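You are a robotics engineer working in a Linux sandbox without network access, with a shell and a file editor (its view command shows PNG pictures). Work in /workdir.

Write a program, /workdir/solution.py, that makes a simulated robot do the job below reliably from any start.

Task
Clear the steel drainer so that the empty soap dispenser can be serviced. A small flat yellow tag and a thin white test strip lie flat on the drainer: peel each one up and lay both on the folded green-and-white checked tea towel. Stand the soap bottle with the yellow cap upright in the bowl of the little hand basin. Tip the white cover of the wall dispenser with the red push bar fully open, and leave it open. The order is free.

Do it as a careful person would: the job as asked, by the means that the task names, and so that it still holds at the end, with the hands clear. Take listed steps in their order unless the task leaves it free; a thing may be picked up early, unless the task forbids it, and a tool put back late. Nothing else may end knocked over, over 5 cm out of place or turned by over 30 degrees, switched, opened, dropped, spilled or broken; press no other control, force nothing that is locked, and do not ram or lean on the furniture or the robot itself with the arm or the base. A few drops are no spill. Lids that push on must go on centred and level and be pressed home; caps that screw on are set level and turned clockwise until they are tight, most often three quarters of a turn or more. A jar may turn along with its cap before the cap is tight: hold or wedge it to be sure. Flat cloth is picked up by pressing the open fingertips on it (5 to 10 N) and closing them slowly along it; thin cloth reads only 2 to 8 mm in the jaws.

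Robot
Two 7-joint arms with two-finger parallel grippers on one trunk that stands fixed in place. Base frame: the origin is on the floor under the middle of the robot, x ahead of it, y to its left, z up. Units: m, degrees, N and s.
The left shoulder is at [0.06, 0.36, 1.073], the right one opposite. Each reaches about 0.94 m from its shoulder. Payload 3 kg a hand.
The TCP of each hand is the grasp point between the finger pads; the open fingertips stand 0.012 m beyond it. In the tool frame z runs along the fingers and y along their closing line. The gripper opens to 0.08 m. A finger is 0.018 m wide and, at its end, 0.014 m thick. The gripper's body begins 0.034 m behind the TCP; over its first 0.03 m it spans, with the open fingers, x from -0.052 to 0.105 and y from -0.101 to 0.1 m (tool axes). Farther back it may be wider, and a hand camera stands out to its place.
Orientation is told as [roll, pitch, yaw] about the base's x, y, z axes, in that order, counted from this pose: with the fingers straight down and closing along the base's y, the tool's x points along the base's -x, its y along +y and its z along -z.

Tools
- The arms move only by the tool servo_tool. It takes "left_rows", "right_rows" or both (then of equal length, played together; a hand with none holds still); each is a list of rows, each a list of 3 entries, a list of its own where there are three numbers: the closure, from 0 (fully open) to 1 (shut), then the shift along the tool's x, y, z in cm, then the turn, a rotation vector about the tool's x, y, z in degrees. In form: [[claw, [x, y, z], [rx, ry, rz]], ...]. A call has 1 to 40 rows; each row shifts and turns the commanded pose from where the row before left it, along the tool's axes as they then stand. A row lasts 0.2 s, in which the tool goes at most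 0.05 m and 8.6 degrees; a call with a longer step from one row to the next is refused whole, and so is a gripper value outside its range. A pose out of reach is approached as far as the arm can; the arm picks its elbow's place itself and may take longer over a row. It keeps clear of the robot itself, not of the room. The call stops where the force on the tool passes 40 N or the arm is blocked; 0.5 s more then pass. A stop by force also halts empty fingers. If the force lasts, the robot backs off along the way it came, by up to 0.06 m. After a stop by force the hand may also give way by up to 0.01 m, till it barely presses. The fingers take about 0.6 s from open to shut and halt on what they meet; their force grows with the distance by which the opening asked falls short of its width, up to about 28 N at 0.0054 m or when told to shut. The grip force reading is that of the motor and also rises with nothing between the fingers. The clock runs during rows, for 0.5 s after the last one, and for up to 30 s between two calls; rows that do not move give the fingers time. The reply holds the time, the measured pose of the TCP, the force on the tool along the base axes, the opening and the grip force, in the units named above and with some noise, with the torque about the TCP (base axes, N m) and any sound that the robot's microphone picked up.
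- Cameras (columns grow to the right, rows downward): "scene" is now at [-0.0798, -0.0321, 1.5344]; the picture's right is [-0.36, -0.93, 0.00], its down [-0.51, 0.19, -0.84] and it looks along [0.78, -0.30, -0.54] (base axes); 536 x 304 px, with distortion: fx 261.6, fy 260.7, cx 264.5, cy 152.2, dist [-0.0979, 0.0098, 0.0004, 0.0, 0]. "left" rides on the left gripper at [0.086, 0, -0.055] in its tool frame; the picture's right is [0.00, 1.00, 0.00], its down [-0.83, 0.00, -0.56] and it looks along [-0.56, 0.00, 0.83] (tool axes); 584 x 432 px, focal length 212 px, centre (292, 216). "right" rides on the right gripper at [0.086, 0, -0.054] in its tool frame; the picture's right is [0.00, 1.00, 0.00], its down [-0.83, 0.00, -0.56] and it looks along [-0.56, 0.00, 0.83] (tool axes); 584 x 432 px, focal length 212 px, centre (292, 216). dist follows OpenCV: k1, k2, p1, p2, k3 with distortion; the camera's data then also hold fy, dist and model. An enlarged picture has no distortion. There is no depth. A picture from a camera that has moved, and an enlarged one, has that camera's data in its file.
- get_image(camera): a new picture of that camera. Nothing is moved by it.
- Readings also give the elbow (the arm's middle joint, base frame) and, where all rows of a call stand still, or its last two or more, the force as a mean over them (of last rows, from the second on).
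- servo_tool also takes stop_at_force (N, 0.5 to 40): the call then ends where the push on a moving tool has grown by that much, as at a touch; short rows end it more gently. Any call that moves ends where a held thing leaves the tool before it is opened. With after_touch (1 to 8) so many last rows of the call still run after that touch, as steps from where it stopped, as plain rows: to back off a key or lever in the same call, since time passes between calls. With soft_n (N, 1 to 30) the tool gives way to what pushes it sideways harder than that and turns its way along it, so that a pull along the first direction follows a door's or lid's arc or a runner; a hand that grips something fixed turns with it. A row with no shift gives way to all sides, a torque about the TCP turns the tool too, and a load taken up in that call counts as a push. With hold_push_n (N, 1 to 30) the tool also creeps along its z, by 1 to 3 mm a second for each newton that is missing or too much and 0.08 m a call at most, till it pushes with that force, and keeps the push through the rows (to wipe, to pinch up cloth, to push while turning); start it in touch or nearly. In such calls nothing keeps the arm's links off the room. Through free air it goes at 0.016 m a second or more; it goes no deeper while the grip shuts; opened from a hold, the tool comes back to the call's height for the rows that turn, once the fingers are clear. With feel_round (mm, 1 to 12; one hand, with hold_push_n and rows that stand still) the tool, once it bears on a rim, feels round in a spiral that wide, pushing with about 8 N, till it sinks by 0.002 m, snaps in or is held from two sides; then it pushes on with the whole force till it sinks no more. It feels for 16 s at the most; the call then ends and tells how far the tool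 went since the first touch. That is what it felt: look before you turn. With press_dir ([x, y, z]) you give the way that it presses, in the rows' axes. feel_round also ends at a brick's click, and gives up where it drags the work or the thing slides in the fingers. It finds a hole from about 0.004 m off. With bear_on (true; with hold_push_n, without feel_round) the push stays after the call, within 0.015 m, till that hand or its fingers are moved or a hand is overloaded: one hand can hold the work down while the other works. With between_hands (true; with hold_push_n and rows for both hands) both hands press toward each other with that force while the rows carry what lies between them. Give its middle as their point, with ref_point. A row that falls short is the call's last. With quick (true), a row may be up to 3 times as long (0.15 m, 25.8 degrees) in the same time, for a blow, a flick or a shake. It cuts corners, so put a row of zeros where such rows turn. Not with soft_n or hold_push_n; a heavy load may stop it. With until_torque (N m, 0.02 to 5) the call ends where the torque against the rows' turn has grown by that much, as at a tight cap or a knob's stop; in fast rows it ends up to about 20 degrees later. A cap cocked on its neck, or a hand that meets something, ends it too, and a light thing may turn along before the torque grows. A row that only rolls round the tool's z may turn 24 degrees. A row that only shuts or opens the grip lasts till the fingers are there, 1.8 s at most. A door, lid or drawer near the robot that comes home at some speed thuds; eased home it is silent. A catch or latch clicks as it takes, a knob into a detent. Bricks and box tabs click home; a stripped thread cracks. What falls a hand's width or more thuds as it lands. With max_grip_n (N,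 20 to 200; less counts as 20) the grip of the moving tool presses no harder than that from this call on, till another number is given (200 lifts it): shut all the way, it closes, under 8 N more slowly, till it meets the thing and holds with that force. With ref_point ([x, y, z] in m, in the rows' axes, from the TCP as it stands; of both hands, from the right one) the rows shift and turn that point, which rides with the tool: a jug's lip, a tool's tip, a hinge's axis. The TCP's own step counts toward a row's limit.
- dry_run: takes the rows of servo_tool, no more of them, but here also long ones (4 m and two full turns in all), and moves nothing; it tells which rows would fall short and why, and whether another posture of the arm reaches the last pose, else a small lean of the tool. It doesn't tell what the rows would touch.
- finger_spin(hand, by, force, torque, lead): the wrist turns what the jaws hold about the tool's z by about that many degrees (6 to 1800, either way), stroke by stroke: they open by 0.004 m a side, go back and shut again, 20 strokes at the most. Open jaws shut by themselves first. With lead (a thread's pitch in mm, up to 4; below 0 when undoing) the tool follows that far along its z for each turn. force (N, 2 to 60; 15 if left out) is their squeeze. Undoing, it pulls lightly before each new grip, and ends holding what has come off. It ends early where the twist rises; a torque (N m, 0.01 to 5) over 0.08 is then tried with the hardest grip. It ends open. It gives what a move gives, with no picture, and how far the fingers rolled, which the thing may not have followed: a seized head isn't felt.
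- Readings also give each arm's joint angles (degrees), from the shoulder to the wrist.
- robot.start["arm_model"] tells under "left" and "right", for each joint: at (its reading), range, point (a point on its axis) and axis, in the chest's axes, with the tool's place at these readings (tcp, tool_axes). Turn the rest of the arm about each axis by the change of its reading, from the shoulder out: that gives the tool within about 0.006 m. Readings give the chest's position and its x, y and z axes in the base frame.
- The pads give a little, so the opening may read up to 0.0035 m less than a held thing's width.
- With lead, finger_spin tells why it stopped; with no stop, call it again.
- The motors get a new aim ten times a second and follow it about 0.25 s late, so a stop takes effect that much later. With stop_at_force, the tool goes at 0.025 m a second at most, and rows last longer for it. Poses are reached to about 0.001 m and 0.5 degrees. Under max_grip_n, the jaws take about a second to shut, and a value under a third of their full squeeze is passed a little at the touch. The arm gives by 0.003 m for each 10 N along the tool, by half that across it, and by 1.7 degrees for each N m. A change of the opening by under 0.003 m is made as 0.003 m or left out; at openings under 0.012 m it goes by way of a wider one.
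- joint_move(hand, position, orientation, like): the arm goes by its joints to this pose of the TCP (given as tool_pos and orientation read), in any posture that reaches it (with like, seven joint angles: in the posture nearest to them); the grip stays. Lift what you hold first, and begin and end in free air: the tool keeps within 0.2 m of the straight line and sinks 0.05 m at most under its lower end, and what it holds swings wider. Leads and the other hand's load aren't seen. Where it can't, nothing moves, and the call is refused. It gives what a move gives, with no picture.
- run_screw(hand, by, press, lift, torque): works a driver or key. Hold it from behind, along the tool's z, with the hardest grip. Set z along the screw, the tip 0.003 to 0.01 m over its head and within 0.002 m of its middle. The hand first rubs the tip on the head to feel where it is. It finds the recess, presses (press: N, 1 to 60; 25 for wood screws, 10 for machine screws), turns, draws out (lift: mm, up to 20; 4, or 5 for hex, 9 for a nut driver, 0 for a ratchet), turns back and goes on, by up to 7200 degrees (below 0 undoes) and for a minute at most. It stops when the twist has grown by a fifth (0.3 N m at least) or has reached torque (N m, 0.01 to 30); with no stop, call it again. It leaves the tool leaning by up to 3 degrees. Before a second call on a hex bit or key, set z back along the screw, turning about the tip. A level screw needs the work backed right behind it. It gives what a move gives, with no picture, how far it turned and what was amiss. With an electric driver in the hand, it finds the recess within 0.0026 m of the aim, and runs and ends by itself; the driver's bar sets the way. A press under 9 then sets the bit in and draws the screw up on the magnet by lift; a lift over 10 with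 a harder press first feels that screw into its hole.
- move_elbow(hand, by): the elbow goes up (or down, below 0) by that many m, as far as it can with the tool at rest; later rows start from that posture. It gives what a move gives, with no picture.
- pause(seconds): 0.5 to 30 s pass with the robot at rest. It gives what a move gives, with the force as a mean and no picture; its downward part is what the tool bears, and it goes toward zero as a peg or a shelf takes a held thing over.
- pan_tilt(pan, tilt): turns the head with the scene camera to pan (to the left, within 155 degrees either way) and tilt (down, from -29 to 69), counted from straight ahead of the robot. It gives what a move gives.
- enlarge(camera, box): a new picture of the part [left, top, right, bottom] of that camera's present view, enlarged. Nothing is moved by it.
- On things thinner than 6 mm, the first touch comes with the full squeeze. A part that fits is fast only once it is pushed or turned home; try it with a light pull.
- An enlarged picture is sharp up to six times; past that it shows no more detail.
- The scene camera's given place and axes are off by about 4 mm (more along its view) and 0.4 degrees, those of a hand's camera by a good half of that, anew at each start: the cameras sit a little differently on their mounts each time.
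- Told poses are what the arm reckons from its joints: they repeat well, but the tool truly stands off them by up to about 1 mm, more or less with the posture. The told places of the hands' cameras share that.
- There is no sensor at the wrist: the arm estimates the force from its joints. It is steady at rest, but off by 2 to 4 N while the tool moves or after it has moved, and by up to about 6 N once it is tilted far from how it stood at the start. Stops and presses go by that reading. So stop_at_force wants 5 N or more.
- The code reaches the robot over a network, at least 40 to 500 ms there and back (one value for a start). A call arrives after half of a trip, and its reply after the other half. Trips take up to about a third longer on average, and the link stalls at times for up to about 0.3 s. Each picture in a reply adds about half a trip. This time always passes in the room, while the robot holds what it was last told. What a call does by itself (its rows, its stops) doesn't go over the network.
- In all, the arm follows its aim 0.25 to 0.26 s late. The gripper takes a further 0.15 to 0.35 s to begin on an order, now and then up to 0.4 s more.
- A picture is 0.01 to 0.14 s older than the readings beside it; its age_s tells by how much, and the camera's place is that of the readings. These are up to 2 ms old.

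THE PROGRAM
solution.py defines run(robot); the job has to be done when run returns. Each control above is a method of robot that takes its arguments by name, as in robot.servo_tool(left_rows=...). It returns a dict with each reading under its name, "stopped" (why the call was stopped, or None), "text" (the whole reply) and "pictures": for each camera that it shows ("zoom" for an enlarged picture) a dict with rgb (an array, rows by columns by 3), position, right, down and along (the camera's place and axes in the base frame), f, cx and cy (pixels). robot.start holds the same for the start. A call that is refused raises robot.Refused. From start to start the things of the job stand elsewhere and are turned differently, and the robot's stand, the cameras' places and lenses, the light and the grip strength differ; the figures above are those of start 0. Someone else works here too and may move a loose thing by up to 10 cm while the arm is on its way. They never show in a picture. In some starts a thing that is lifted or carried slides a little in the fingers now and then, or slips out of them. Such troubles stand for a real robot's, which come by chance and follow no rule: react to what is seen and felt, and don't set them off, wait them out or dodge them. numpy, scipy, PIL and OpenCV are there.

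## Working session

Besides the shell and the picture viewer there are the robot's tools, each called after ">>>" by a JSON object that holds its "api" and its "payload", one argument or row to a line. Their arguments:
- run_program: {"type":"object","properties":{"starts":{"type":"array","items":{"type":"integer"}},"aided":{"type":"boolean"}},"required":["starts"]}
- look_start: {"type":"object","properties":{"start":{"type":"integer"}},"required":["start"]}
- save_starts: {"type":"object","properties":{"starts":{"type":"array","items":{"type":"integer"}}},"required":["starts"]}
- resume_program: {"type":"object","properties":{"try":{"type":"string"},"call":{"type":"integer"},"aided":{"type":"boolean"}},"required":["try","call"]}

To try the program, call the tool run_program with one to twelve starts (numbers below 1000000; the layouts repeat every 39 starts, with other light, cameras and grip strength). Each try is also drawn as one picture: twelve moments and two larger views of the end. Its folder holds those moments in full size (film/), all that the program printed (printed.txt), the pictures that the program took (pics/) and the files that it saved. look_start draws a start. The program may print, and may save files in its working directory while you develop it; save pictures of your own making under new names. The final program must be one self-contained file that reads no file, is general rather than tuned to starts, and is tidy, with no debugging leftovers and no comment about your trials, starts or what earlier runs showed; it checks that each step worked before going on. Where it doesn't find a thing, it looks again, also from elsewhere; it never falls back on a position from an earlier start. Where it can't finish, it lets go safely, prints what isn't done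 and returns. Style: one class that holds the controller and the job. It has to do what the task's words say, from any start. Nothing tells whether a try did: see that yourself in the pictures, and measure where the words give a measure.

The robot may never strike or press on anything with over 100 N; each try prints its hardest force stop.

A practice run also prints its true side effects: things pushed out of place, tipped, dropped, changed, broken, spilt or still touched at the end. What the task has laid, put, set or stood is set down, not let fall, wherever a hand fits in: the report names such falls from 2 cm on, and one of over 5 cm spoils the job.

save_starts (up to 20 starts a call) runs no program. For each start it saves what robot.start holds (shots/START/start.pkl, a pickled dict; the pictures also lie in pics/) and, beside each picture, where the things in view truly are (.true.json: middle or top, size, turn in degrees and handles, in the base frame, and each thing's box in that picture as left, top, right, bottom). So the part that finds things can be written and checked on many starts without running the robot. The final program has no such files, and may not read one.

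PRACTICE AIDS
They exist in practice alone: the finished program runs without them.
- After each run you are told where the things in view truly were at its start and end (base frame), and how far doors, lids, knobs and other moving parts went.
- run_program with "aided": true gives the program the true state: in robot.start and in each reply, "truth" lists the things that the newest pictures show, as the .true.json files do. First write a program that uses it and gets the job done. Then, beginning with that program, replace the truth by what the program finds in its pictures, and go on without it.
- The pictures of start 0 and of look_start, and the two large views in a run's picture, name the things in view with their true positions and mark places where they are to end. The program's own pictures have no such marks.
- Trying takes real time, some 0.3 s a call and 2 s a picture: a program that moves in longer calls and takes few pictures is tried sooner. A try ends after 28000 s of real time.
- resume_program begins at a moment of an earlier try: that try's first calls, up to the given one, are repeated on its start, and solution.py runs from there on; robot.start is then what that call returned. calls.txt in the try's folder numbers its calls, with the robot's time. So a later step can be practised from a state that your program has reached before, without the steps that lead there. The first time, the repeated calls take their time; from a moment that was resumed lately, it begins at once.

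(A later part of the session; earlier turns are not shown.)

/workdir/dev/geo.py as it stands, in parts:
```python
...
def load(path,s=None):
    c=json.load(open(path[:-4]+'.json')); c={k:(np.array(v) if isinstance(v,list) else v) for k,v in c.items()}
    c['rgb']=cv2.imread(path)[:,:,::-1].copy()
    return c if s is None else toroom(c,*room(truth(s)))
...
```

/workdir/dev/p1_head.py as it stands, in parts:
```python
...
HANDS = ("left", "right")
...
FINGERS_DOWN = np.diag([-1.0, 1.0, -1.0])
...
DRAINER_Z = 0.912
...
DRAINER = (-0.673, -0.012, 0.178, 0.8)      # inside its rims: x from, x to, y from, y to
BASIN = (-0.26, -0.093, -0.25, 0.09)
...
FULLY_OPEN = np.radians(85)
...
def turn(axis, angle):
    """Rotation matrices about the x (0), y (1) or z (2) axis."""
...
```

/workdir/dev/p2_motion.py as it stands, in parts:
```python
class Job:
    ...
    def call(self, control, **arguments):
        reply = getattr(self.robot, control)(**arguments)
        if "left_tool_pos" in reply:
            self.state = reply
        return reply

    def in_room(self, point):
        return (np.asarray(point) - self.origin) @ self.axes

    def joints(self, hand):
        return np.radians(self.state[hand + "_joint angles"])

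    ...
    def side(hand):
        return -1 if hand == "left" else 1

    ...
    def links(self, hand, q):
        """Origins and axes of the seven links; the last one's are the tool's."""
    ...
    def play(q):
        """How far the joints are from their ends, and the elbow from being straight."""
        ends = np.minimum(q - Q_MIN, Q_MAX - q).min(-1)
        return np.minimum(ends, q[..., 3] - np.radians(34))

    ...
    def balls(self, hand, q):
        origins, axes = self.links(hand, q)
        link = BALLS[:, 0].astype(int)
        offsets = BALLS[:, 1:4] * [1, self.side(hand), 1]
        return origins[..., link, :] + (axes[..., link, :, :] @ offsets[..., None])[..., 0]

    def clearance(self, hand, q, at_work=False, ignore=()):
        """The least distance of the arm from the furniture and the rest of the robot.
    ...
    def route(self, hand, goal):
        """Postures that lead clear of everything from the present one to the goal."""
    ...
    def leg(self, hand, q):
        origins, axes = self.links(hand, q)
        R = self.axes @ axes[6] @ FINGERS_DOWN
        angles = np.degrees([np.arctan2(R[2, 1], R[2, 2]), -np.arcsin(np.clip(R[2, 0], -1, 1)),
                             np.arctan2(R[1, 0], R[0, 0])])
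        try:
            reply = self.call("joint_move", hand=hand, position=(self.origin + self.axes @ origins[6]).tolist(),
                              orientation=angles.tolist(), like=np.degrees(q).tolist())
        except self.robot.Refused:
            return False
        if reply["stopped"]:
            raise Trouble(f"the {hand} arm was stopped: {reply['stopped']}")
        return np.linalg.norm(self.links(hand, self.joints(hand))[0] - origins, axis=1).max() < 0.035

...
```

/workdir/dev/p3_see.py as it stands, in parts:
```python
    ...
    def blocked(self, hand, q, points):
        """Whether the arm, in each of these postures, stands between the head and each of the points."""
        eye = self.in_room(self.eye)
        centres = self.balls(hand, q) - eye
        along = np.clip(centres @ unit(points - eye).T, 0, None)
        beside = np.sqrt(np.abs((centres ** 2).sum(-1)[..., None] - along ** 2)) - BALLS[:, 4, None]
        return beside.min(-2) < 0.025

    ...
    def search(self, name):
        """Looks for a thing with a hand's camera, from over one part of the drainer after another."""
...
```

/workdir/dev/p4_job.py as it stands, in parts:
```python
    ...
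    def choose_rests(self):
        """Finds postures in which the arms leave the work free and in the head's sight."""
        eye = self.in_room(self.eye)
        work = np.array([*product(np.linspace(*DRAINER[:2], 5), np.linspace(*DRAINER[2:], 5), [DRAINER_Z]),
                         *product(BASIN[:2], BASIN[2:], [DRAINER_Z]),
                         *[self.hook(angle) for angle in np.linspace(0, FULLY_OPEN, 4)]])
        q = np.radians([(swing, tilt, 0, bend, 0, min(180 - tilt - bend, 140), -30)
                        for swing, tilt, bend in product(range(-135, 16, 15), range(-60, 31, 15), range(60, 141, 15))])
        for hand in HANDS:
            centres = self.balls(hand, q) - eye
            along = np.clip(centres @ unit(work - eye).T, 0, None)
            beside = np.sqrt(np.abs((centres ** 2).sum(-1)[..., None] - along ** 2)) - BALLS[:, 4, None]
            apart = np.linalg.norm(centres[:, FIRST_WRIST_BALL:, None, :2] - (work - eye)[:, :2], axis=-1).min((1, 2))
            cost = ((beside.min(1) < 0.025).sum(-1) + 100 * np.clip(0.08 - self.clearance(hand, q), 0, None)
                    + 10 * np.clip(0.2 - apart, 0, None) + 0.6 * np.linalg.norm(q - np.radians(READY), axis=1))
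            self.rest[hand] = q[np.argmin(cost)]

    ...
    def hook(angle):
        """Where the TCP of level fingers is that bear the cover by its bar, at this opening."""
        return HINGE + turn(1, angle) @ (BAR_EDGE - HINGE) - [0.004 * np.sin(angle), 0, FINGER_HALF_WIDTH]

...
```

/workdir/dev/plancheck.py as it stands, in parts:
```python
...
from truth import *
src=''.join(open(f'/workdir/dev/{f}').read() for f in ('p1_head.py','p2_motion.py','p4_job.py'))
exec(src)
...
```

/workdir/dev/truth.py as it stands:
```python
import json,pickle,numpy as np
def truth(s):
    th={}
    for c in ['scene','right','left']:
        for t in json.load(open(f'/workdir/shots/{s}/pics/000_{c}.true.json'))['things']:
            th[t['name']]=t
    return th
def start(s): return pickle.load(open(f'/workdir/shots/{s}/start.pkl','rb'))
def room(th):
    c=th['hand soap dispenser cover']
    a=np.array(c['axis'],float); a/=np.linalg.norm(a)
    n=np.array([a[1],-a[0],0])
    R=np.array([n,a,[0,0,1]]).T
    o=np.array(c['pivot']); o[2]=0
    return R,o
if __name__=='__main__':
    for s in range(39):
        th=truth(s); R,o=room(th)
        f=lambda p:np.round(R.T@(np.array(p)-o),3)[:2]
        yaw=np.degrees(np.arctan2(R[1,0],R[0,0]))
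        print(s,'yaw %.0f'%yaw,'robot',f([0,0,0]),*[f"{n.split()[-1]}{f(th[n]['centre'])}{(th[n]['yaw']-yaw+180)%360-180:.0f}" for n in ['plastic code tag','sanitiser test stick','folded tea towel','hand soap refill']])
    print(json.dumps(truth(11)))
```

```bash
cd /workdir/dev; cat > sing.py <<'EOF'
import re,glob,numpy as np
from truth import *
exec(''.join(open(f'/workdir/dev/{f}').read() for f in ('p1_head.py','p2_motion.py')))
np.set_printoptions(precision=3,suppress=True,linewidth=200)
class R: pass
r=R(); r.start=start(0); j=Job(r)
def sig(q,hand='right'):
    q=np.radians(np.atleast_2d(q)); origins,axes=j.links(hand,q)
    spin=np.stack([axes[:,i,:,1] if i%2 else j.side(hand)*axes[:,i,:,2] for i in range(7)],1)
    J=np.concatenate([np.cross(spin,origins[:,6:]-origins),0.3*spin],-1)
    return np.linalg.svd(J,compute_uv=False)[:,-1]
for q in ([7,6,11,122,-137,46,-29],[16,6,3,122,-121,48,-31],[-6,6,23,122,-150,43,-25],[34,13,-5,113,-125,51,-40],[0,-60,0,75,0,140,-30],[-17,-38,2,112,-58,105,-29],[0,-62,8,85,-12,124,-20],[0,-62,8,110,-12,124,-20],[35,-5,-2,77,-16,50,-89],[-50,1,7,118,-116,62,-20]):
    print(q,sig(q))
rows=[]
for f in glob.glob('../runs/02[12]*/printed.txt'):
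    last={}
    for l in open(f):
        m=re.search(r'(joint|servo) (\w) \[(.*?)\] q \[(.*?)\]',l)
        if m:
            q=np.array(eval(m[4])); p=np.array(m[3].split(),float); h=m[2]
            d=re.search(r'dq (\d+)',l)
            if d and h in last: rows.append((int(d[1]),np.abs(q-last[h][0]).max(),np.linalg.norm(p-last[h][1]),sig(q)[0],sig(last[h][0])[0]))
            last[h]=q,p
rows=np.array(rows)
for lo,hi in ((0,2),(2,5),(5,10),(10,20),(20,400)):
    m=(rows[:,0]>=lo)&(rows[:,0]<hi); print(lo,hi,m.sum(),np.percentile(rows[m,2],[10,50,90]),np.percentile(rows[m,3],[10,50,90]))
for lo,hi in ((0,.05),(.05,.1),(.1,.15),(.15,.2),(.2,.25),(.25,.6)):
    m=(rows[:,2]>=lo)&(rows[:,2]<hi); print(lo,hi,m.sum(),(rows[m,0]>14).sum(),(rows[m,0]>6).sum())
EOF
python sing.py
```

```text
[7, 6, 11, 122, -137, 46, -29] [0.123]
[16, 6, 3, 122, -121, 48, -31] [0.126]
[-6, 6, 23, 122, -150, 43, -25] [0.117]
[34, 13, -5, 113, -125, 51, -40] [0.131]
[0, -60, 0, 75, 0, 140, -30] [0.105]
[-17, -38, 2, 112, -58, 105, -29] [0.152]
[0, -62, 8, 85, -12, 124, -20] [0.116]
[0, -62, 8, 110, -12, 124, -20] [0.16]
[35, -5, -2, 77, -16, 50, -89] [0.094]
[-50, 1, 7, 118, -116, 62, -20] [0.15]
0 2 350 [0.037 0.175 0.283] [0.083 0.119 0.146]
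2 5 205 [0.032 0.174 0.284] [0.073 0.113 0.159]
5 10 62 [0.018 0.153 0.28 ] [0.074 0.118 0.152]
10 20 17 [0.021 0.161 0.339] [0.043 0.118 0.15 ]
20 400 26 [0.054 0.215 0.282] [0.071 0.103 0.155]
0 0.05 90 5 17
0.05 0.1 67 1 1
0.1 0.15 123 4 11
0.15 0.2 134 4 7
0.2 0.25 117 8 12
0.25 0.6 128 9 18
```

```bash
cd /workdir; cat dev/p1_head.py dev/p1b_vision.py dev/p2_motion.py > solution.py; cat >> solution.py <<'EOF'

import pickle
def run(robot):
    j=Job(robot); h='left'; rng=np.random.default_rng(int(abs(robot.start['pictures']['scene']['f'])*1000)); j.boxes={}
    log=[]
    def ok(q):
        c=j.balls(h,q[None])[0]
        return j.clearance(h,q[None])[0]>0.06 and j.play(q)>0.25 and c[6:,2].min()>1.15 and c[:,0].max()<0.55 and c[:,1].min()>0.1
    for n in range(330):
        size=np.radians([8,16,32][n%3]); q0=j.joints(h)
        for _ in range(500):
            d=rng.normal(0,1,7)-0.25*(q0-np.radians([0,-25,0,100,0,90,-30]))/np.radians([50,30,50,30,90,50,90]); q=q0+d/np.abs(d).max()*size
            if ok(q): break
        else: q=q0+np.clip(np.radians([0,-25,0,100,0,110,-30])-q0,-0.2,0.2)
        t0=j.state['t']; r=j.leg(h,q); log.append((np.degrees(q0),np.degrees(q),np.degrees(j.joints(h)),j.state['t']-t0))
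    pickle.dump(log,open('legs.pkl','wb'))
EOF
```

```text
(no output)
```

>>> {"api": "run_program", "payload": {
  "starts": [5,44],
  "aided": true
}}

```text
start 5: the program ran to its end; ended at 510 s after 330 calls; force stops 0; side effects: none; picture: runs/024_start5/film.png
truly, at the start (base frame, m): plastic code tag middle [0.547, -0.231, 0.913], turned 87.0 degrees; folded tea towel middle [0.965, -0.247, 0.92], turned -9.0 degrees; sanitiser test stick middle [0.775, 0.004, 0.914], turned -134.0 degrees; hand soap refill middle [0.806, -0.489, 0.984], turned 44.0 degrees; hand soap dispenser cover middle [0.757, -0.768, 1.306], turned to 0.0 degrees (shut 0.0, open 85.0)
truly, at the end (base frame, m): plastic code tag middle [0.547, -0.231, 0.913], turned 87.0 degrees; folded tea towel middle [0.965, -0.247, 0.92], turned -9.0 degrees; sanitiser test stick middle [0.775, 0.004, 0.914], turned -134.0 degrees; hand soap refill middle [0.806, -0.489, 0.984], turned 44.0 degrees; hand soap dispenser cover middle [0.757, -0.768, 1.306], turned to 0.0 degrees (shut 0.0, open 85.0)
truly, parts that move: hand soap dispenser cover turns from 0 (shut) to 85 (open) degrees: 0 at the start, 0 to 0 on the way, 0 at the end

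start 44: the program ran to its end; ended at 632 s after 330 calls; force stops 0; side effects: none; picture: runs/024_start44/film.png
truly, at the start (base frame, m): plastic code tag middle [0.547, -0.231, 0.913], turned 87.0 degrees; folded tea towel middle [0.965, -0.247, 0.92], turned -9.0 degrees; sanitiser test stick middle [0.775, 0.004, 0.914], turned -134.0 degrees; hand soap refill middle [0.806, -0.489, 0.984], turned 44.0 degrees; hand soap dispenser cover middle [0.757, -0.768, 1.306], turned to 0.0 degrees (shut 0.0, open 85.0)
truly, at the end (base frame, m): plastic code tag middle [0.547, -0.231, 0.913], turned 87.0 degrees; folded tea towel middle [0.965, -0.247, 0.92], turned -9.0 degrees; sanitiser test stick middle [0.775, 0.004, 0.914], turned -134.0 degrees; hand soap refill middle [0.806, -0.489, 0.984], turned 44.0 degrees; hand soap dispenser cover middle [0.757, -0.768, 1.306], turned to 0.0 degrees (shut 0.0, open 85.0)
truly, parts that move: hand soap dispenser cover turns from 0 (shut) to 85 (open) degrees: 0 at the start, 0 to 0 on the way, 0 at the end
```

```bash
cd /workdir/dev; cat > legs.py <<'EOF'
import pickle,glob,numpy as np
np.set_printoptions(precision=0,suppress=True,linewidth=200)
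L=[x for f in glob.glob('../runs/024*/legs.pkl') for x in pickle.load(open(f,'rb'))]
q0,q,r=[np.array([x[k] for x in L]) for k in range(3)]
size=np.abs(q-q0).max(1); dq=np.abs(r-q).max(1)
for lo,hi in ((0,9),(9,17),(17,40)):
    m=(size>lo)&(size<=hi); print(lo,hi,m.sum(),np.percentile(dq[m],[50,75,90,95,99]).round(1).tolist(),(dq[m]>10).sum())
for k in np.flatnonzero(dq>8): print(q0[k],q[k],r[k],'%.0f %.0f'%(size[k],dq[k]))
EOF
python legs.py
```

```text
0 9 220 [1.0, 1.9, 3.3, 4.0, 8.0] 2
9 17 220 [1.2, 2.5, 4.6, 7.1, 16.0] 9
17 40 220 [1.4, 2.7, 5.5, 26.4, 52.2] 15
[ -3. -49. -30. 103. -20.  83. -49.] [ 17. -52. -52. 107.  13. 108. -66.] [  4. -40. -50. 106.  21. 112. -77.] 32 13
[-29. -11. -22.  79. -16. 103. -93.] [-27.  -5. -38.  79. -20. 108. -99.] [-35.  -5. -31.  79. -19. 107. -99.] 16 8
[-42. -28. -10.  68.  30. 121.  -3.] [-21. -60. -22.  59.  30. 124. -15.] [-42. -28. -10.  68.  30. 121.  -3.] 32 32
[-57. -43. -30.  83.  10.  90.  34.] [-50. -51. -62.  97. -16.  67.  13.] [-55. -44. -63.  97.  -5.  66.   6.] 32 10
[-55. -44. -63.  97.  -5.  66.   6.] [-56. -46. -63.  95. -10.  74.   9.] [-64. -35. -64.  95.   4.  73.   1.] 8 13
[-48. -50. -48. 113.  11. 146. -92.] [-57. -48. -49. 107.  27. 143. -99.] [ -68.  -39.  -46.  105.   27.  148. -111.] 16 12
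[-68. -40. -64.  94. -24. 157. -42.] [-63. -46. -56.  93. -19. 153. -45.] [-69. -40. -55.  94. -20. 151. -54.] 8 8
[ 52. -47. -29. 106.  64.  81. -16.] [ 84. -65. -13.  91.  77.  71. -11.] [ 45. -54. -23.  91. 113. 101.  -9.] 32 39
[ 24. -56. -32. 125.  93. 101.   6.] [ 56. -64. -52. 119.  82. 105.  19.] [ 21. -34. -46. 120. 111. 139.  23.] 32 35
[ 32. -56. -33. 113. 106. 134.  15.] [  6. -47. -65. 110. 136. 134.  30.] [ 32. -56. -33. 113. 106. 134.  15.] 32 32
[ 10. -32. -29. 109.  13.  85. -22.] [ -0. -49. -41. 124.  43. 117.  -1.] [-33. -34. -25. 121.  52. 134. -16.] 32 32
[ 16. -50.  -7. 101.  30. 123. -47.] [ 31. -75. -12. 107.  19.  91. -27.] [-19. -60. -20. 103.  53. 116. -55.] 32 50
[ -1. -50. -12. 102.  59. 136. -48.] [-15. -48. -28. 106.  72. 137. -40.] [-24. -44. -26. 106.  76. 142. -42.] 16 8
[ -37.  -40.  -65.   88.  -24.  115. -112.] [ -42.  -42.  -62.   82.  -26.  107. -113.] [ -53.  -28.  -66.   82.  -12.  103. -123.] 8 15
[ -53.  -28.  -66.   82.  -12.  103. -123.] [ -47.  -43.  -59.   83.  -28.  114. -119.] [ -57.  -32.  -62.   84.  -17.  110. -128.] 16 11
[ -66.  -22.  -24.   89.   12.  123. -130.] [ -35.  -50.  -33.   57.   11.  139. -102.] [-101.   -7.  -65.   45.   68.  167. -148.] 32 65
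[ -98.   -6.  -67.   50.   70.  163. -155.] [ -83.  -16.  -83.   59.   71.  151. -161.] [ -98.   -6.  -67.   50.   70.  163. -155.] 16 16
[-52. -42. -55. 131.  11.  65.   8.] [-55. -47. -57. 115.  11.  67.  13.] [-64. -38. -55. 114.  22.  70.   6.] 16 11
[-17. -52.  -4. 100.  20.  92. -99.] [-12. -68.  -8. 105.  11.  84. -97.] [ -37.  -64.  -10.  104.   32.   92. -113.] 16 25
[ 23. -49.  12.  77. -40.  86. -64.] [ 21. -65.  20.  75. -48.  82. -55.] [ 23. -49.  12.  77. -40.  86. -64.] 16 16
[ 23. -49.  12.  77. -40.  86. -64.] [ 55. -58.  36.  77. -34.  70. -59.] [ 23. -49.  12.  77. -40.  86. -64.] 32 32
[-13. -12. -12.  81. -53.  73. -38.] [ -8.  -5. -27.  80. -41.  89. -25.] [-18.  -5. -17.  80. -40.  88. -25.] 16 11
[-20.  -4. -21.  99. -69.  84.  -4.] [ -8.  -1. -35. 103. -58. 100. -15.] [-21.  -1. -22. 103. -58. 100. -15.] 16 13
[-17. -37. -31.  74. -72.  83. -14.] [   9.  -63.  -26.   53. -104.   76.  -15.] [-27. -25. -83.  57.  -6.  46. -34.] 32 99
[-17. -39.   4.  97.  -3.  44.   3.] [ 15. -58.  17.  76.   6.  47.  -5.] [ 37. -51.  23.  75. -29.  51.  12.] 32 35
[ 37. -51. -29. 128.  -0.  59.  10.] [ 40. -63. -54. 124.   1.  63.  42.] [ 20. -43. -48. 123.  27.  68.  23.] 32 26
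[ 21. -36. -22. 115.  33.  71. -47.] [ 32. -51. -42. 117.  37.  53. -15.] [ 19. -43. -38. 115.  51.  60. -23.] 32 14
[ 14. -43. -42. 113.  57.  59. -31.] [ 22. -49. -58. 117.  46.  44. -21.] [  3. -31. -53. 115.  68.  60. -32.] 16 23
[ -8. -45. -57.  59.  89.  87. -36.] [ -2. -66. -69.  71.  65.  55. -19.] [ -4. -60. -76.  71.  75.  60. -20.] 32 9
[-15. -34. -33.  87.  14.  91. -49.] [ -8. -65. -17.  91.  14.  59. -63.] [-55. -48. -26.  86.  67.  83. -86.] 32 53
```

```bash
cd /workdir/dev; cat >> legs.py <<'EOF'
from truth import *
exec(''.join(open(f'/workdir/dev/{f}').read() for f in ('p1_head.py','p2_motion.py')))
class R: pass
rr=R(); rr.start=start(0); j=Job(rr)
o,ax=j.links('left',np.radians(q)); o2,_=j.links('left',np.radians(r)); o0,_=j.links('left',np.radians(q0))
de=np.linalg.norm(o2-o,axis=-1).max(-1)
import matplotlib; matplotlib.use('Agg'); import matplotlib.pyplot as plt
EOF
python - <<'EOF'
import os; os.chdir('/workdir/dev')
import sys; sys.path.insert(0,'.')
src=open('legs.py').read().split('import matplotlib')[0].replace("for k in np.flatnonzero(dq>8)","for k in []")
exec(src)
np.set_printoptions(precision=3)
def table(name,v,n=8):
    e=np.percentile(v,np.linspace(0,100,n+1)); print(name)
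    print('   ',' | '.join('%.2f: %d/%.0f'%(a,(de[(v>=a)&(v<=b)]>0.025).sum(),1000*np.median(de[(v>=a)&(v<=b)])) for a,b in zip(e,e[1:])))
for i in range(7): table('q%d'%(i+1),q[:,i])
for n,k in (('elbow',3),('wrist',4),('tcp',6)):
    for a in range(3): table(n+'xyz'[a],o[:,k,a])
for k in np.flatnonzero(de>0.02): print(o0[k,3],o[k,3],o2[k,3],o[k,4],'%.0f'%size[k], '%.3f'%de[k])
EOF
```

```text
0 9 220 [1.0, 1.9, 3.3, 4.0, 8.0] 2
9 17 220 [1.2, 2.5, 4.6, 7.1, 16.0] 9
17 40 220 [1.4, 2.7, 5.5, 26.4, 52.2] 15
q1
    -98.17: 5/3 | -54.23: 3/3 | -38.68: 2/2 | -26.44: 1/2 | -16.21: 3/2 | -7.18: 2/2 | 3.95: 4/2 | 20.90: 8/3
q2
    -74.92: 18/6 | -48.94: 9/4 | -41.18: 0/3 | -34.32: 0/2 | -27.50: 0/2 | -21.02: 1/2 | -14.90: 0/2 | -8.42: 0/2
q3
    -87.37: 9/2 | -54.91: 5/3 | -44.10: 3/2 | -33.58: 3/2 | -24.00: 2/2 | -14.89: 3/2 | -5.98: 0/3 | 5.68: 3/2
q4
    48.33: 4/2 | 64.41: 0/2 | 75.18: 5/2 | 83.22: 0/2 | 90.22: 5/2 | 97.61: 3/2 | 106.75: 7/2 | 117.38: 4/3
q5
    -104.20: 3/3 | -47.85: 2/2 | -26.40: 3/2 | -13.13: 3/2 | 5.85: 6/3 | 18.63: 3/2 | 34.61: 3/3 | 53.84: 5/3
q6
    -14.98: 3/2 | 54.62: 7/2 | 74.42: 4/3 | 86.33: 1/2 | 96.86: 3/2 | 107.70: 2/2 | 119.94: 3/2 | 136.52: 5/3
q7
    -184.38: 6/3 | -92.46: 3/2 | -62.70: 3/2 | -45.00: 1/2 | -27.04: 5/3 | -14.90: 3/2 | -0.90: 2/2 | 13.41: 5/3
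elbowx
    -0.22: 18/6 | -0.11: 7/4 | -0.07: 0/3 | -0.04: 2/2 | -0.01: 0/2 | 0.01: 0/2 | 0.04: 1/2 | 0.06: 0/2
elbowy
    0.20: 10/6 | 0.29: 2/3 | 0.33: 2/2 | 0.36: 0/2 | 0.38: 1/2 | 0.40: 2/2 | 0.42: 2/2 | 0.45: 9/4
elbowz
    1.22: 24/8 | 1.33: 3/3 | 1.35: 0/3 | 1.37: 1/2 | 1.38: 0/2 | 1.39: 0/2 | 1.39: 0/2 | 1.40: 0/2
wristx
    -0.41: 14/4 | -0.14: 4/2 | -0.00: 3/3 | 0.10: 3/3 | 0.17: 1/2 | 0.23: 2/2 | 0.29: 1/2 | 0.34: 0/2
wristy
    0.18: 3/2 | 0.37: 4/3 | 0.45: 3/2 | 0.51: 7/3 | 0.57: 4/3 | 0.62: 3/2 | 0.67: 3/2 | 0.73: 1/2
wristz
    1.28: 6/2 | 1.42: 5/2 | 1.48: 3/2 | 1.54: 3/2 | 1.58: 3/3 | 1.63: 6/3 | 1.66: 2/2 | 1.70: 0/2
tcpx
    -0.40: 12/3 | -0.07: 6/4 | 0.07: 3/3 | 0.19: 1/3 | 0.25: 3/2 | 0.30: 0/2 | 0.36: 1/2 | 0.44: 2/2
tcpy
    0.13: 3/2 | 0.34: 8/3 | 0.46: 5/3 | 0.52: 1/2 | 0.60: 3/2 | 0.68: 4/2 | 0.75: 4/3 | 0.84: 0/2
tcpz
    1.16: 1/2 | 1.28: 4/2 | 1.35: 7/2 | 1.40: 1/2 | 1.47: 1/3 | 1.54: 7/2 | 1.60: 2/3 | 1.70: 5/3
[-0.135  0.391  1.333] [-0.13   0.486  1.307] [-0.1    0.435  1.348] [0.127 0.729 1.478] 32 0.072
[-0.007  0.32   1.39 ] [-0.171  0.303  1.297] [-0.007  0.32   1.39 ] [-0.304  0.367  1.661] 32 0.413
[-0.063  0.243  1.352] [-0.137  0.238  1.303] [-0.109  0.245  1.327] [-0.344  0.527  1.47 ] 32 0.037
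[-0.109  0.245  1.327] [-0.112  0.234  1.321] [-0.074  0.253  1.351] [-0.353  0.501  1.48 ] 8 0.052
[-0.112  0.254  1.33 ] [-0.131  0.31   1.333] [-0.113  0.314  1.346] [-0.24   0.679  1.412] 32 0.022
[0.029 0.421 1.392] [-0.13   0.42   1.332] [-0.115  0.399  1.346] [0.09  0.685 1.521] 32 0.029
[-0.147  0.37   1.326] [-0.158  0.255  1.293] [-0.141  0.252  1.306] [-0.193  0.616  1.443] 32 0.022
[-0.124  0.246  1.317] [-0.101  0.228  1.324] [-0.054  0.238  1.353] [-0.241  0.553  1.494] 16 0.056
[-0.025  0.258  1.371] [0.001 0.235 1.369] [0.02  0.241 1.374] [-0.11   0.469  1.664] 16 0.021
[-0.074  0.225  1.338] [-0.089  0.218  1.327] [-0.064  0.227  1.344] [-0.324  0.46   1.527] 8 0.032
[-0.018  0.527  1.343] [0.053 0.614 1.278] [-0.065  0.531  1.321] [0.147 0.536 1.652] 32 0.151
[-0.125  0.491  1.309] [-0.033  0.614  1.255] [-0.038  0.462  1.368] [0.324 0.614 1.418] 32 0.189
[-0.105  0.516  1.308] [-0.138  0.455  1.315] [-0.105  0.516  1.308] [0.049 0.79  1.398] 32 0.310
[0.028 0.498 1.367] [-0.008  0.515  1.353] [0.    0.495 1.364] [0.316 0.692 1.486] 16 0.024
[-0.035  0.416  1.38 ] [-0.14   0.413  1.326] [-0.057  0.327  1.376] [0.147 0.656 1.44 ] 32 0.130
[-0.118  0.42   1.34 ] [-0.174  0.522  1.233] [-0.173  0.31   1.296] [-0.016  0.524  1.593] 32 0.221
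[-0.13   0.374  1.338] [-0.129  0.348  1.339] [-0.109  0.325  1.351] [0.067 0.592 1.577] 16 0.032
[-0.127  0.311  1.336] [-0.126  0.293  1.333] [-0.073  0.308  1.367] [-0.316  0.559  1.551] 8 0.065
[-0.073  0.308  1.367] [-0.118  0.274  1.333] [-0.075  0.285  1.361] [-0.316  0.529  1.556] 16 0.053
[0.009 0.329 1.394] [-0.126  0.283  1.33 ] [-0.012  0.341  1.391] [-0.265  0.371  1.687] 32 0.141
[-0.015  0.345  1.391] [-0.032  0.292  1.379] [-0.015  0.345  1.391] [-0.32   0.287  1.646] 16 0.132
[-0.024  0.221  1.356] [-0.098  0.225  1.325] [-0.078  0.219  1.333] [-0.102  0.55   1.545] 16 0.022
[-0.104  0.261  1.338] [-0.113  0.234  1.32 ] [-0.071  0.247  1.35 ] [-0.26   0.586  1.412] 16 0.054
[-0.133  0.307  1.331] [-0.201  0.317  1.265] [-0.148  0.221  1.283] [-0.052  0.404  1.619] 16 0.111
[-0.117  0.416  1.342] [-0.186  0.425  1.277] [-0.117  0.416  1.342] [-0.251  0.32   1.65 ] 16 0.236
[-0.117  0.416  1.342] [-0.114  0.523  1.296] [-0.117  0.416  1.342] [-0.276  0.394  1.63 ] 32 0.373
[-0.186  0.282  1.273] [-0.187  0.293  1.276] [-0.16   0.276  1.299] [-0.063  0.641  1.41 ] 8 0.039
[-0.08   0.362  1.368] [-0.178  0.433  1.284] [-0.088  0.375  1.364] [-0.319  0.569  1.625] 32 0.133
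[-0.067  0.314  1.371] [-0.166  0.395  1.306] [-0.118  0.455  1.33 ] [-0.165  0.287  1.683] 32 0.081
[-0.076  0.512  1.328] [-0.095  0.578  1.26 ] [-0.084  0.479  1.341] [0.268 0.657 1.387] 32 0.130
[-0.044  0.433  1.374] [-0.087  0.516  1.32 ] [-0.08   0.463  1.349] [0.264 0.599 1.477] 32 0.062
[-0.091  0.453  1.347] [-0.111  0.504  1.311] [-0.055  0.432  1.37 ] [0.201 0.726 1.398] 16 0.108
[-0.141  0.4    1.327] [-0.218  0.429  1.229] [-0.208  0.423  1.248] [-0.362  0.738  1.423] 32 0.022
[-0.065  0.374  1.375] [-0.195  0.35   1.277] [-0.077  0.231  1.34 ] [-0.13   0.476  1.643] 32 0.180
```

```bash
cd /workdir/dev; python - <<'EOF'
import re
s=open('p2_motion.py').read()
old=s[s.index("        R = self.axes @ axes[6] @ FINGERS_DOWN\n"):s.index("        try:\n            reply = self.call(\"joint_move\"")]
new='''        R = self.axes @ axes[6] @ FINGERS_DOWN
        yaw = np.arctan2(R[1, 0], R[0, 0])
        R = turn(2, -yaw) @ R
        angles = np.degrees([np.arctan2(-R[1, 2], R[1, 1]), np.arctan2(-R[2, 0], R[0, 0]), yaw])
'''
s=s.replace(old,new)
open('p2_motion.py','w').write(s)
EOF
cat > restcheck.py <<'EOF'
import sys,time,numpy as np
from truth import *
src=''.join(open(f'/workdir/dev/{f}').read() for f in ('p1_head.py','p1b_vision.py','p2_motion.py','p3_see.py','p4_job.py'))
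src=src.replace("range(-60, 31, 15)",sys.argv[1]) if len(sys.argv)>1 else src
exec(src)
np.set_printoptions(precision=3,suppress=True,linewidth=200)
class R: pass
def setq(j,h,q): j.state=dict(j.state); j.state[h+'_joint angles']=np.degrees(q).tolist()
seen=set()
for s in range(39):
    r=R(); r.start=start(s); j=Job(r); th=truth(s); j.axes,j.origin=room(th); ry=np.arctan2(j.axes[1,0],j.axes[0,0])
    key=(round(np.degrees(ry)),*j.in_room([0,0,0])[:2].round(2))
    if key in seen: continue
    seen.add(key)
    j.boxes['bottle']=(-0.67,-0.02,0.16,0.8,0.9,1.06)
    j.choose_rests(); out=f"{s:2d} {np.degrees(ry):.0f} {j.in_room([0,0,0])[:2]}"
    dr=np.array(list(product(np.linspace(*DRAINER[:2],9),np.linspace(*DRAINER[2:],9),[DRAINER_Z])))
    ba=np.array(list(product(BASIN[:2],BASIN[2:],[DRAINER_Z]))); co=np.array([j.hook(a) for a in np.linspace(0,FULLY_OPEN,4)])
    for h in HANDS:
        try: n=len(j.route(h,j.rest[h]))
        except Trouble: n='X'
        out+=f" | {np.degrees(j.rest[h][[0,1,3]]).round().astype(int)} c{j.clearance(h,j.rest[h][None])[0]:.3f} n{n} blk {[int(j.blocked(h,j.rest[h],p).sum()) for p in (dr,ba,co)]}"; setq(j,h,j.rest[h])
    print(out,flush=True)
EOF
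python restcheck.py; echo; python restcheck.py "range(-35, 31, 13)"
```

```text
 0 -45 [-0.938 -0.092] | [-15 -15 105] c0.172 n2 blk [0, 0, 0] | [-30 -45  90] c0.084 n2 blk [0, 0, 0]
 1 -45 [-0.937  0.209] | [-15 -15 105] c0.172 n2 blk [0, 0, 0] | [  0 -60  75] c0.099 n2 blk [0, 0, 0]
 2 45 [-1.087 -0.042] | [-120  -60   60] c0.112 n2 blk [9, 2, 0] | [-15 -15 105] c0.172 n2 blk [0, 0, 0]
 3 -45 [-0.987  0.058] | [-15 -15 105] c0.172 n2 blk [0, 0, 0] | [-15 -45  75] c0.088 n2 blk [0, 0, 0]
 4 -45 [-0.937  0.008] | [-15 -15 105] c0.172 n2 blk [0, 0, 0] | [-15 -45  90] c0.114 n2 blk [0, 0, 0]
 5 -45 [-1.137  0.008] | [-15 -15 105] c0.172 n2 blk [0, 0, 0] | [-30 -45  90] c0.084 n2 blk [0, 0, 0]
 6 -45 [-0.937 -0.192] | [-15 -15 105] c0.172 n2 blk [0, 0, 0] | [-15 -45  90] c0.114 n2 blk [0, 0, 0]
 7 -0 [-0.937  0.208] | [  0 -60  75] c0.099 n2 blk [0, 0, 0] | [-15 -30 105] c0.116 n2 blk [0, 0, 0]
 8 -45 [-0.887  0.058] | [-30 -15 105] c0.182 n2 blk [0, 0, 0] | [-15 -45  75] c0.088 n2 blk [0, 1, 0]
 9 -0 [-0.937 -0.092] | [  0 -60  75] c0.099 n2 blk [1, 0, 0] | [-15 -15  90] c0.115 n2 blk [0, 0, 0]
10 -0 [-0.937  0.308] | [  0 -60  75] c0.099 n2 blk [0, 0, 0] | [-15 -30 105] c0.128 n2 blk [0, 0, 0]
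11 -0 [-0.887  0.058] | [  0 -60  60] c0.121 n2 blk [6, 0, 0] | [-15 -30 105] c0.103 n2 blk [0, 0, 0]
12 -0 [-0.987  0.158] | [  0 -60  90] c0.090 n2 blk [0, 0, 0] | [-15 -15  90] c0.117 n2 blk [0, 0, 0]
15 -45 [-0.937  0.108] | [-15 -15 105] c0.172 n2 blk [0, 0, 0] | [-15 -45  75] c0.088 n2 blk [0, 0, 0]
17 45 [-1.137  0.008] | [-120  -60   60] c0.112 n2 blk [9, 2, 0] | [-15 -15 105] c0.172 n2 blk [0, 0, 0]
18 -0 [-0.887 -0.142] | [ 15 -60  60] c0.170 n2 blk [5, 0, 0] | [-15 -15  90] c0.115 n2 blk [0, 0, 0]
21 -0 [-0.937  0.408] | [  0 -60  75] c0.099 n2 blk [0, 0, 0] | [-30 -15  90] c0.130 n2 blk [0, 0, 0]
22 -0 [-0.937  0.108] | [  0 -60  75] c0.099 n2 blk [0, 0, 0] | [-15 -30 105] c0.116 n2 blk [0, 0, 0]
23 -0 [-0.937  0.008] | [  0 -60  75] c0.099 n2 blk [0, 0, 0] | [-15 -15  90] c0.115 n2 blk [0, 0, 0]
27 -45 [-0.987 -0.042] | [-15 -15 105] c0.172 n2 blk [0, 0, 0] | [-15 -45  90] c0.114 n2 blk [0, 0, 0]
29 -0 [-0.887 -0.042] | [  0 -60  60] c0.121 n2 blk [5, 0, 0] | [-15 -15  90] c0.115 n2 blk [0, 0, 0]

 0 -45 [-0.938 -0.092] | [-15 -22 105] c0.148 n2 blk [0, 0, 0] | [ 15 -35  75] c0.141 n2 blk [0, 0, 0]
 1 -45 [-0.937  0.209] | [-15 -22 105] c0.148 n2 blk [0, 0, 0] | [ 15 -35  60] c0.141 n2 blk [0, 1, 0]
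 2 45 [-1.087 -0.042] | [-135  -35  105] c0.112 n2 blk [23, 4, 4] | [-15 -22 105] c0.148 n2 blk [0, 0, 0]
 3 -45 [-0.987  0.058] | [-15 -22 105] c0.148 n2 blk [0, 0, 0] | [  0 -35  60] c0.123 n2 blk [0, 0, 0]
 4 -45 [-0.937  0.008] | [-15 -22 105] c0.148 n2 blk [0, 0, 0] | [  0 -35  75] c0.139 n2 blk [0, 0, 0]
 5 -45 [-1.137  0.008] | [-15 -22 105] c0.148 n2 blk [0, 0, 0] | [-15 -35  75] c0.119 n2 blk [0, 0, 0]
 6 -45 [-0.937 -0.192] | [-15 -22 105] c0.148 n2 blk [0, 0, 0] | [-15 -35  75] c0.119 n2 blk [0, 0, 0]
 7 -0 [-0.937  0.208] | [  0 -35  60] c0.123 n2 blk [0, 0, 0] | [-15 -22  90] c0.148 n2 blk [0, 0, 0]
 8 -45 [-0.887  0.058] | [-30 -22 105] c0.152 n2 blk [0, 0, 0] | [  0 -35  60] c0.122 n2 blk [0, 1, 0]
 9 -0 [-0.937 -0.092] | [ 15 -35 105] c0.130 n2 blk [2, 0, 0] | [-15 -22  90] c0.148 n2 blk [0, 0, 0]
10 -0 [-0.937  0.308] | [-60  -9 105] c0.183 n3 blk [2, 0, 0] | [-15 -22 105] c0.087 n2 blk [0, 0, 0]
11 -0 [-0.887  0.058] | [-75  30  75] c0.122 n4 blk [11, 0, 0] | [-15 -22  90] c0.148 n2 blk [0, 0, 0]
12 -0 [-0.987  0.158] | [-15 -35  60] c0.107 n2 blk [0, 0, 0] | [-30 -22 105] c0.107 n2 blk [0, 0, 0]
15 -45 [-0.937  0.108] | [-15 -22 105] c0.148 n2 blk [0, 0, 0] | [  0 -35  60] c0.123 n2 blk [0, 1, 0]
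17 45 [-1.137  0.008] | [  0  30 135] c0.084 n4 blk [30, 4, 2] | [-15 -22 105] c0.148 n2 blk [0, 0, 0]
18 -0 [-0.887 -0.142] | [-105   30   75] c0.146 n3 blk [15, 0, 0] | [-15 -22  90] c0.148 n2 blk [0, 0, 0]
21 -0 [-0.937  0.408] | [-105  -22  105] c0.150 n2 blk [0, 0, 0] | [-30 -22 105] c0.095 n2 blk [0, 0, 0]
22 -0 [-0.937  0.108] | [  0 -35  60] c0.123 n2 blk [0, 0, 0] | [-15 -22  90] c0.148 n2 blk [0, 0, 0]
23 -0 [-0.937  0.008] | [  0 -35  60] c0.123 n2 blk [0, 0, 0] | [-15 -22  90] c0.148 n2 blk [0, 0, 0]
27 -45 [-0.987 -0.042] | [-15 -22 105] c0.148 n2 blk [0, 0, 0] | [-15 -35  75] c0.119 n2 blk [0, 0, 0]
29 -0 [-0.887 -0.042] | [-120   17   90] c0.154 n3 blk [12, 0, 0] | [-15 -22  90] c0.148 n2 blk [0, 0, 0]
```

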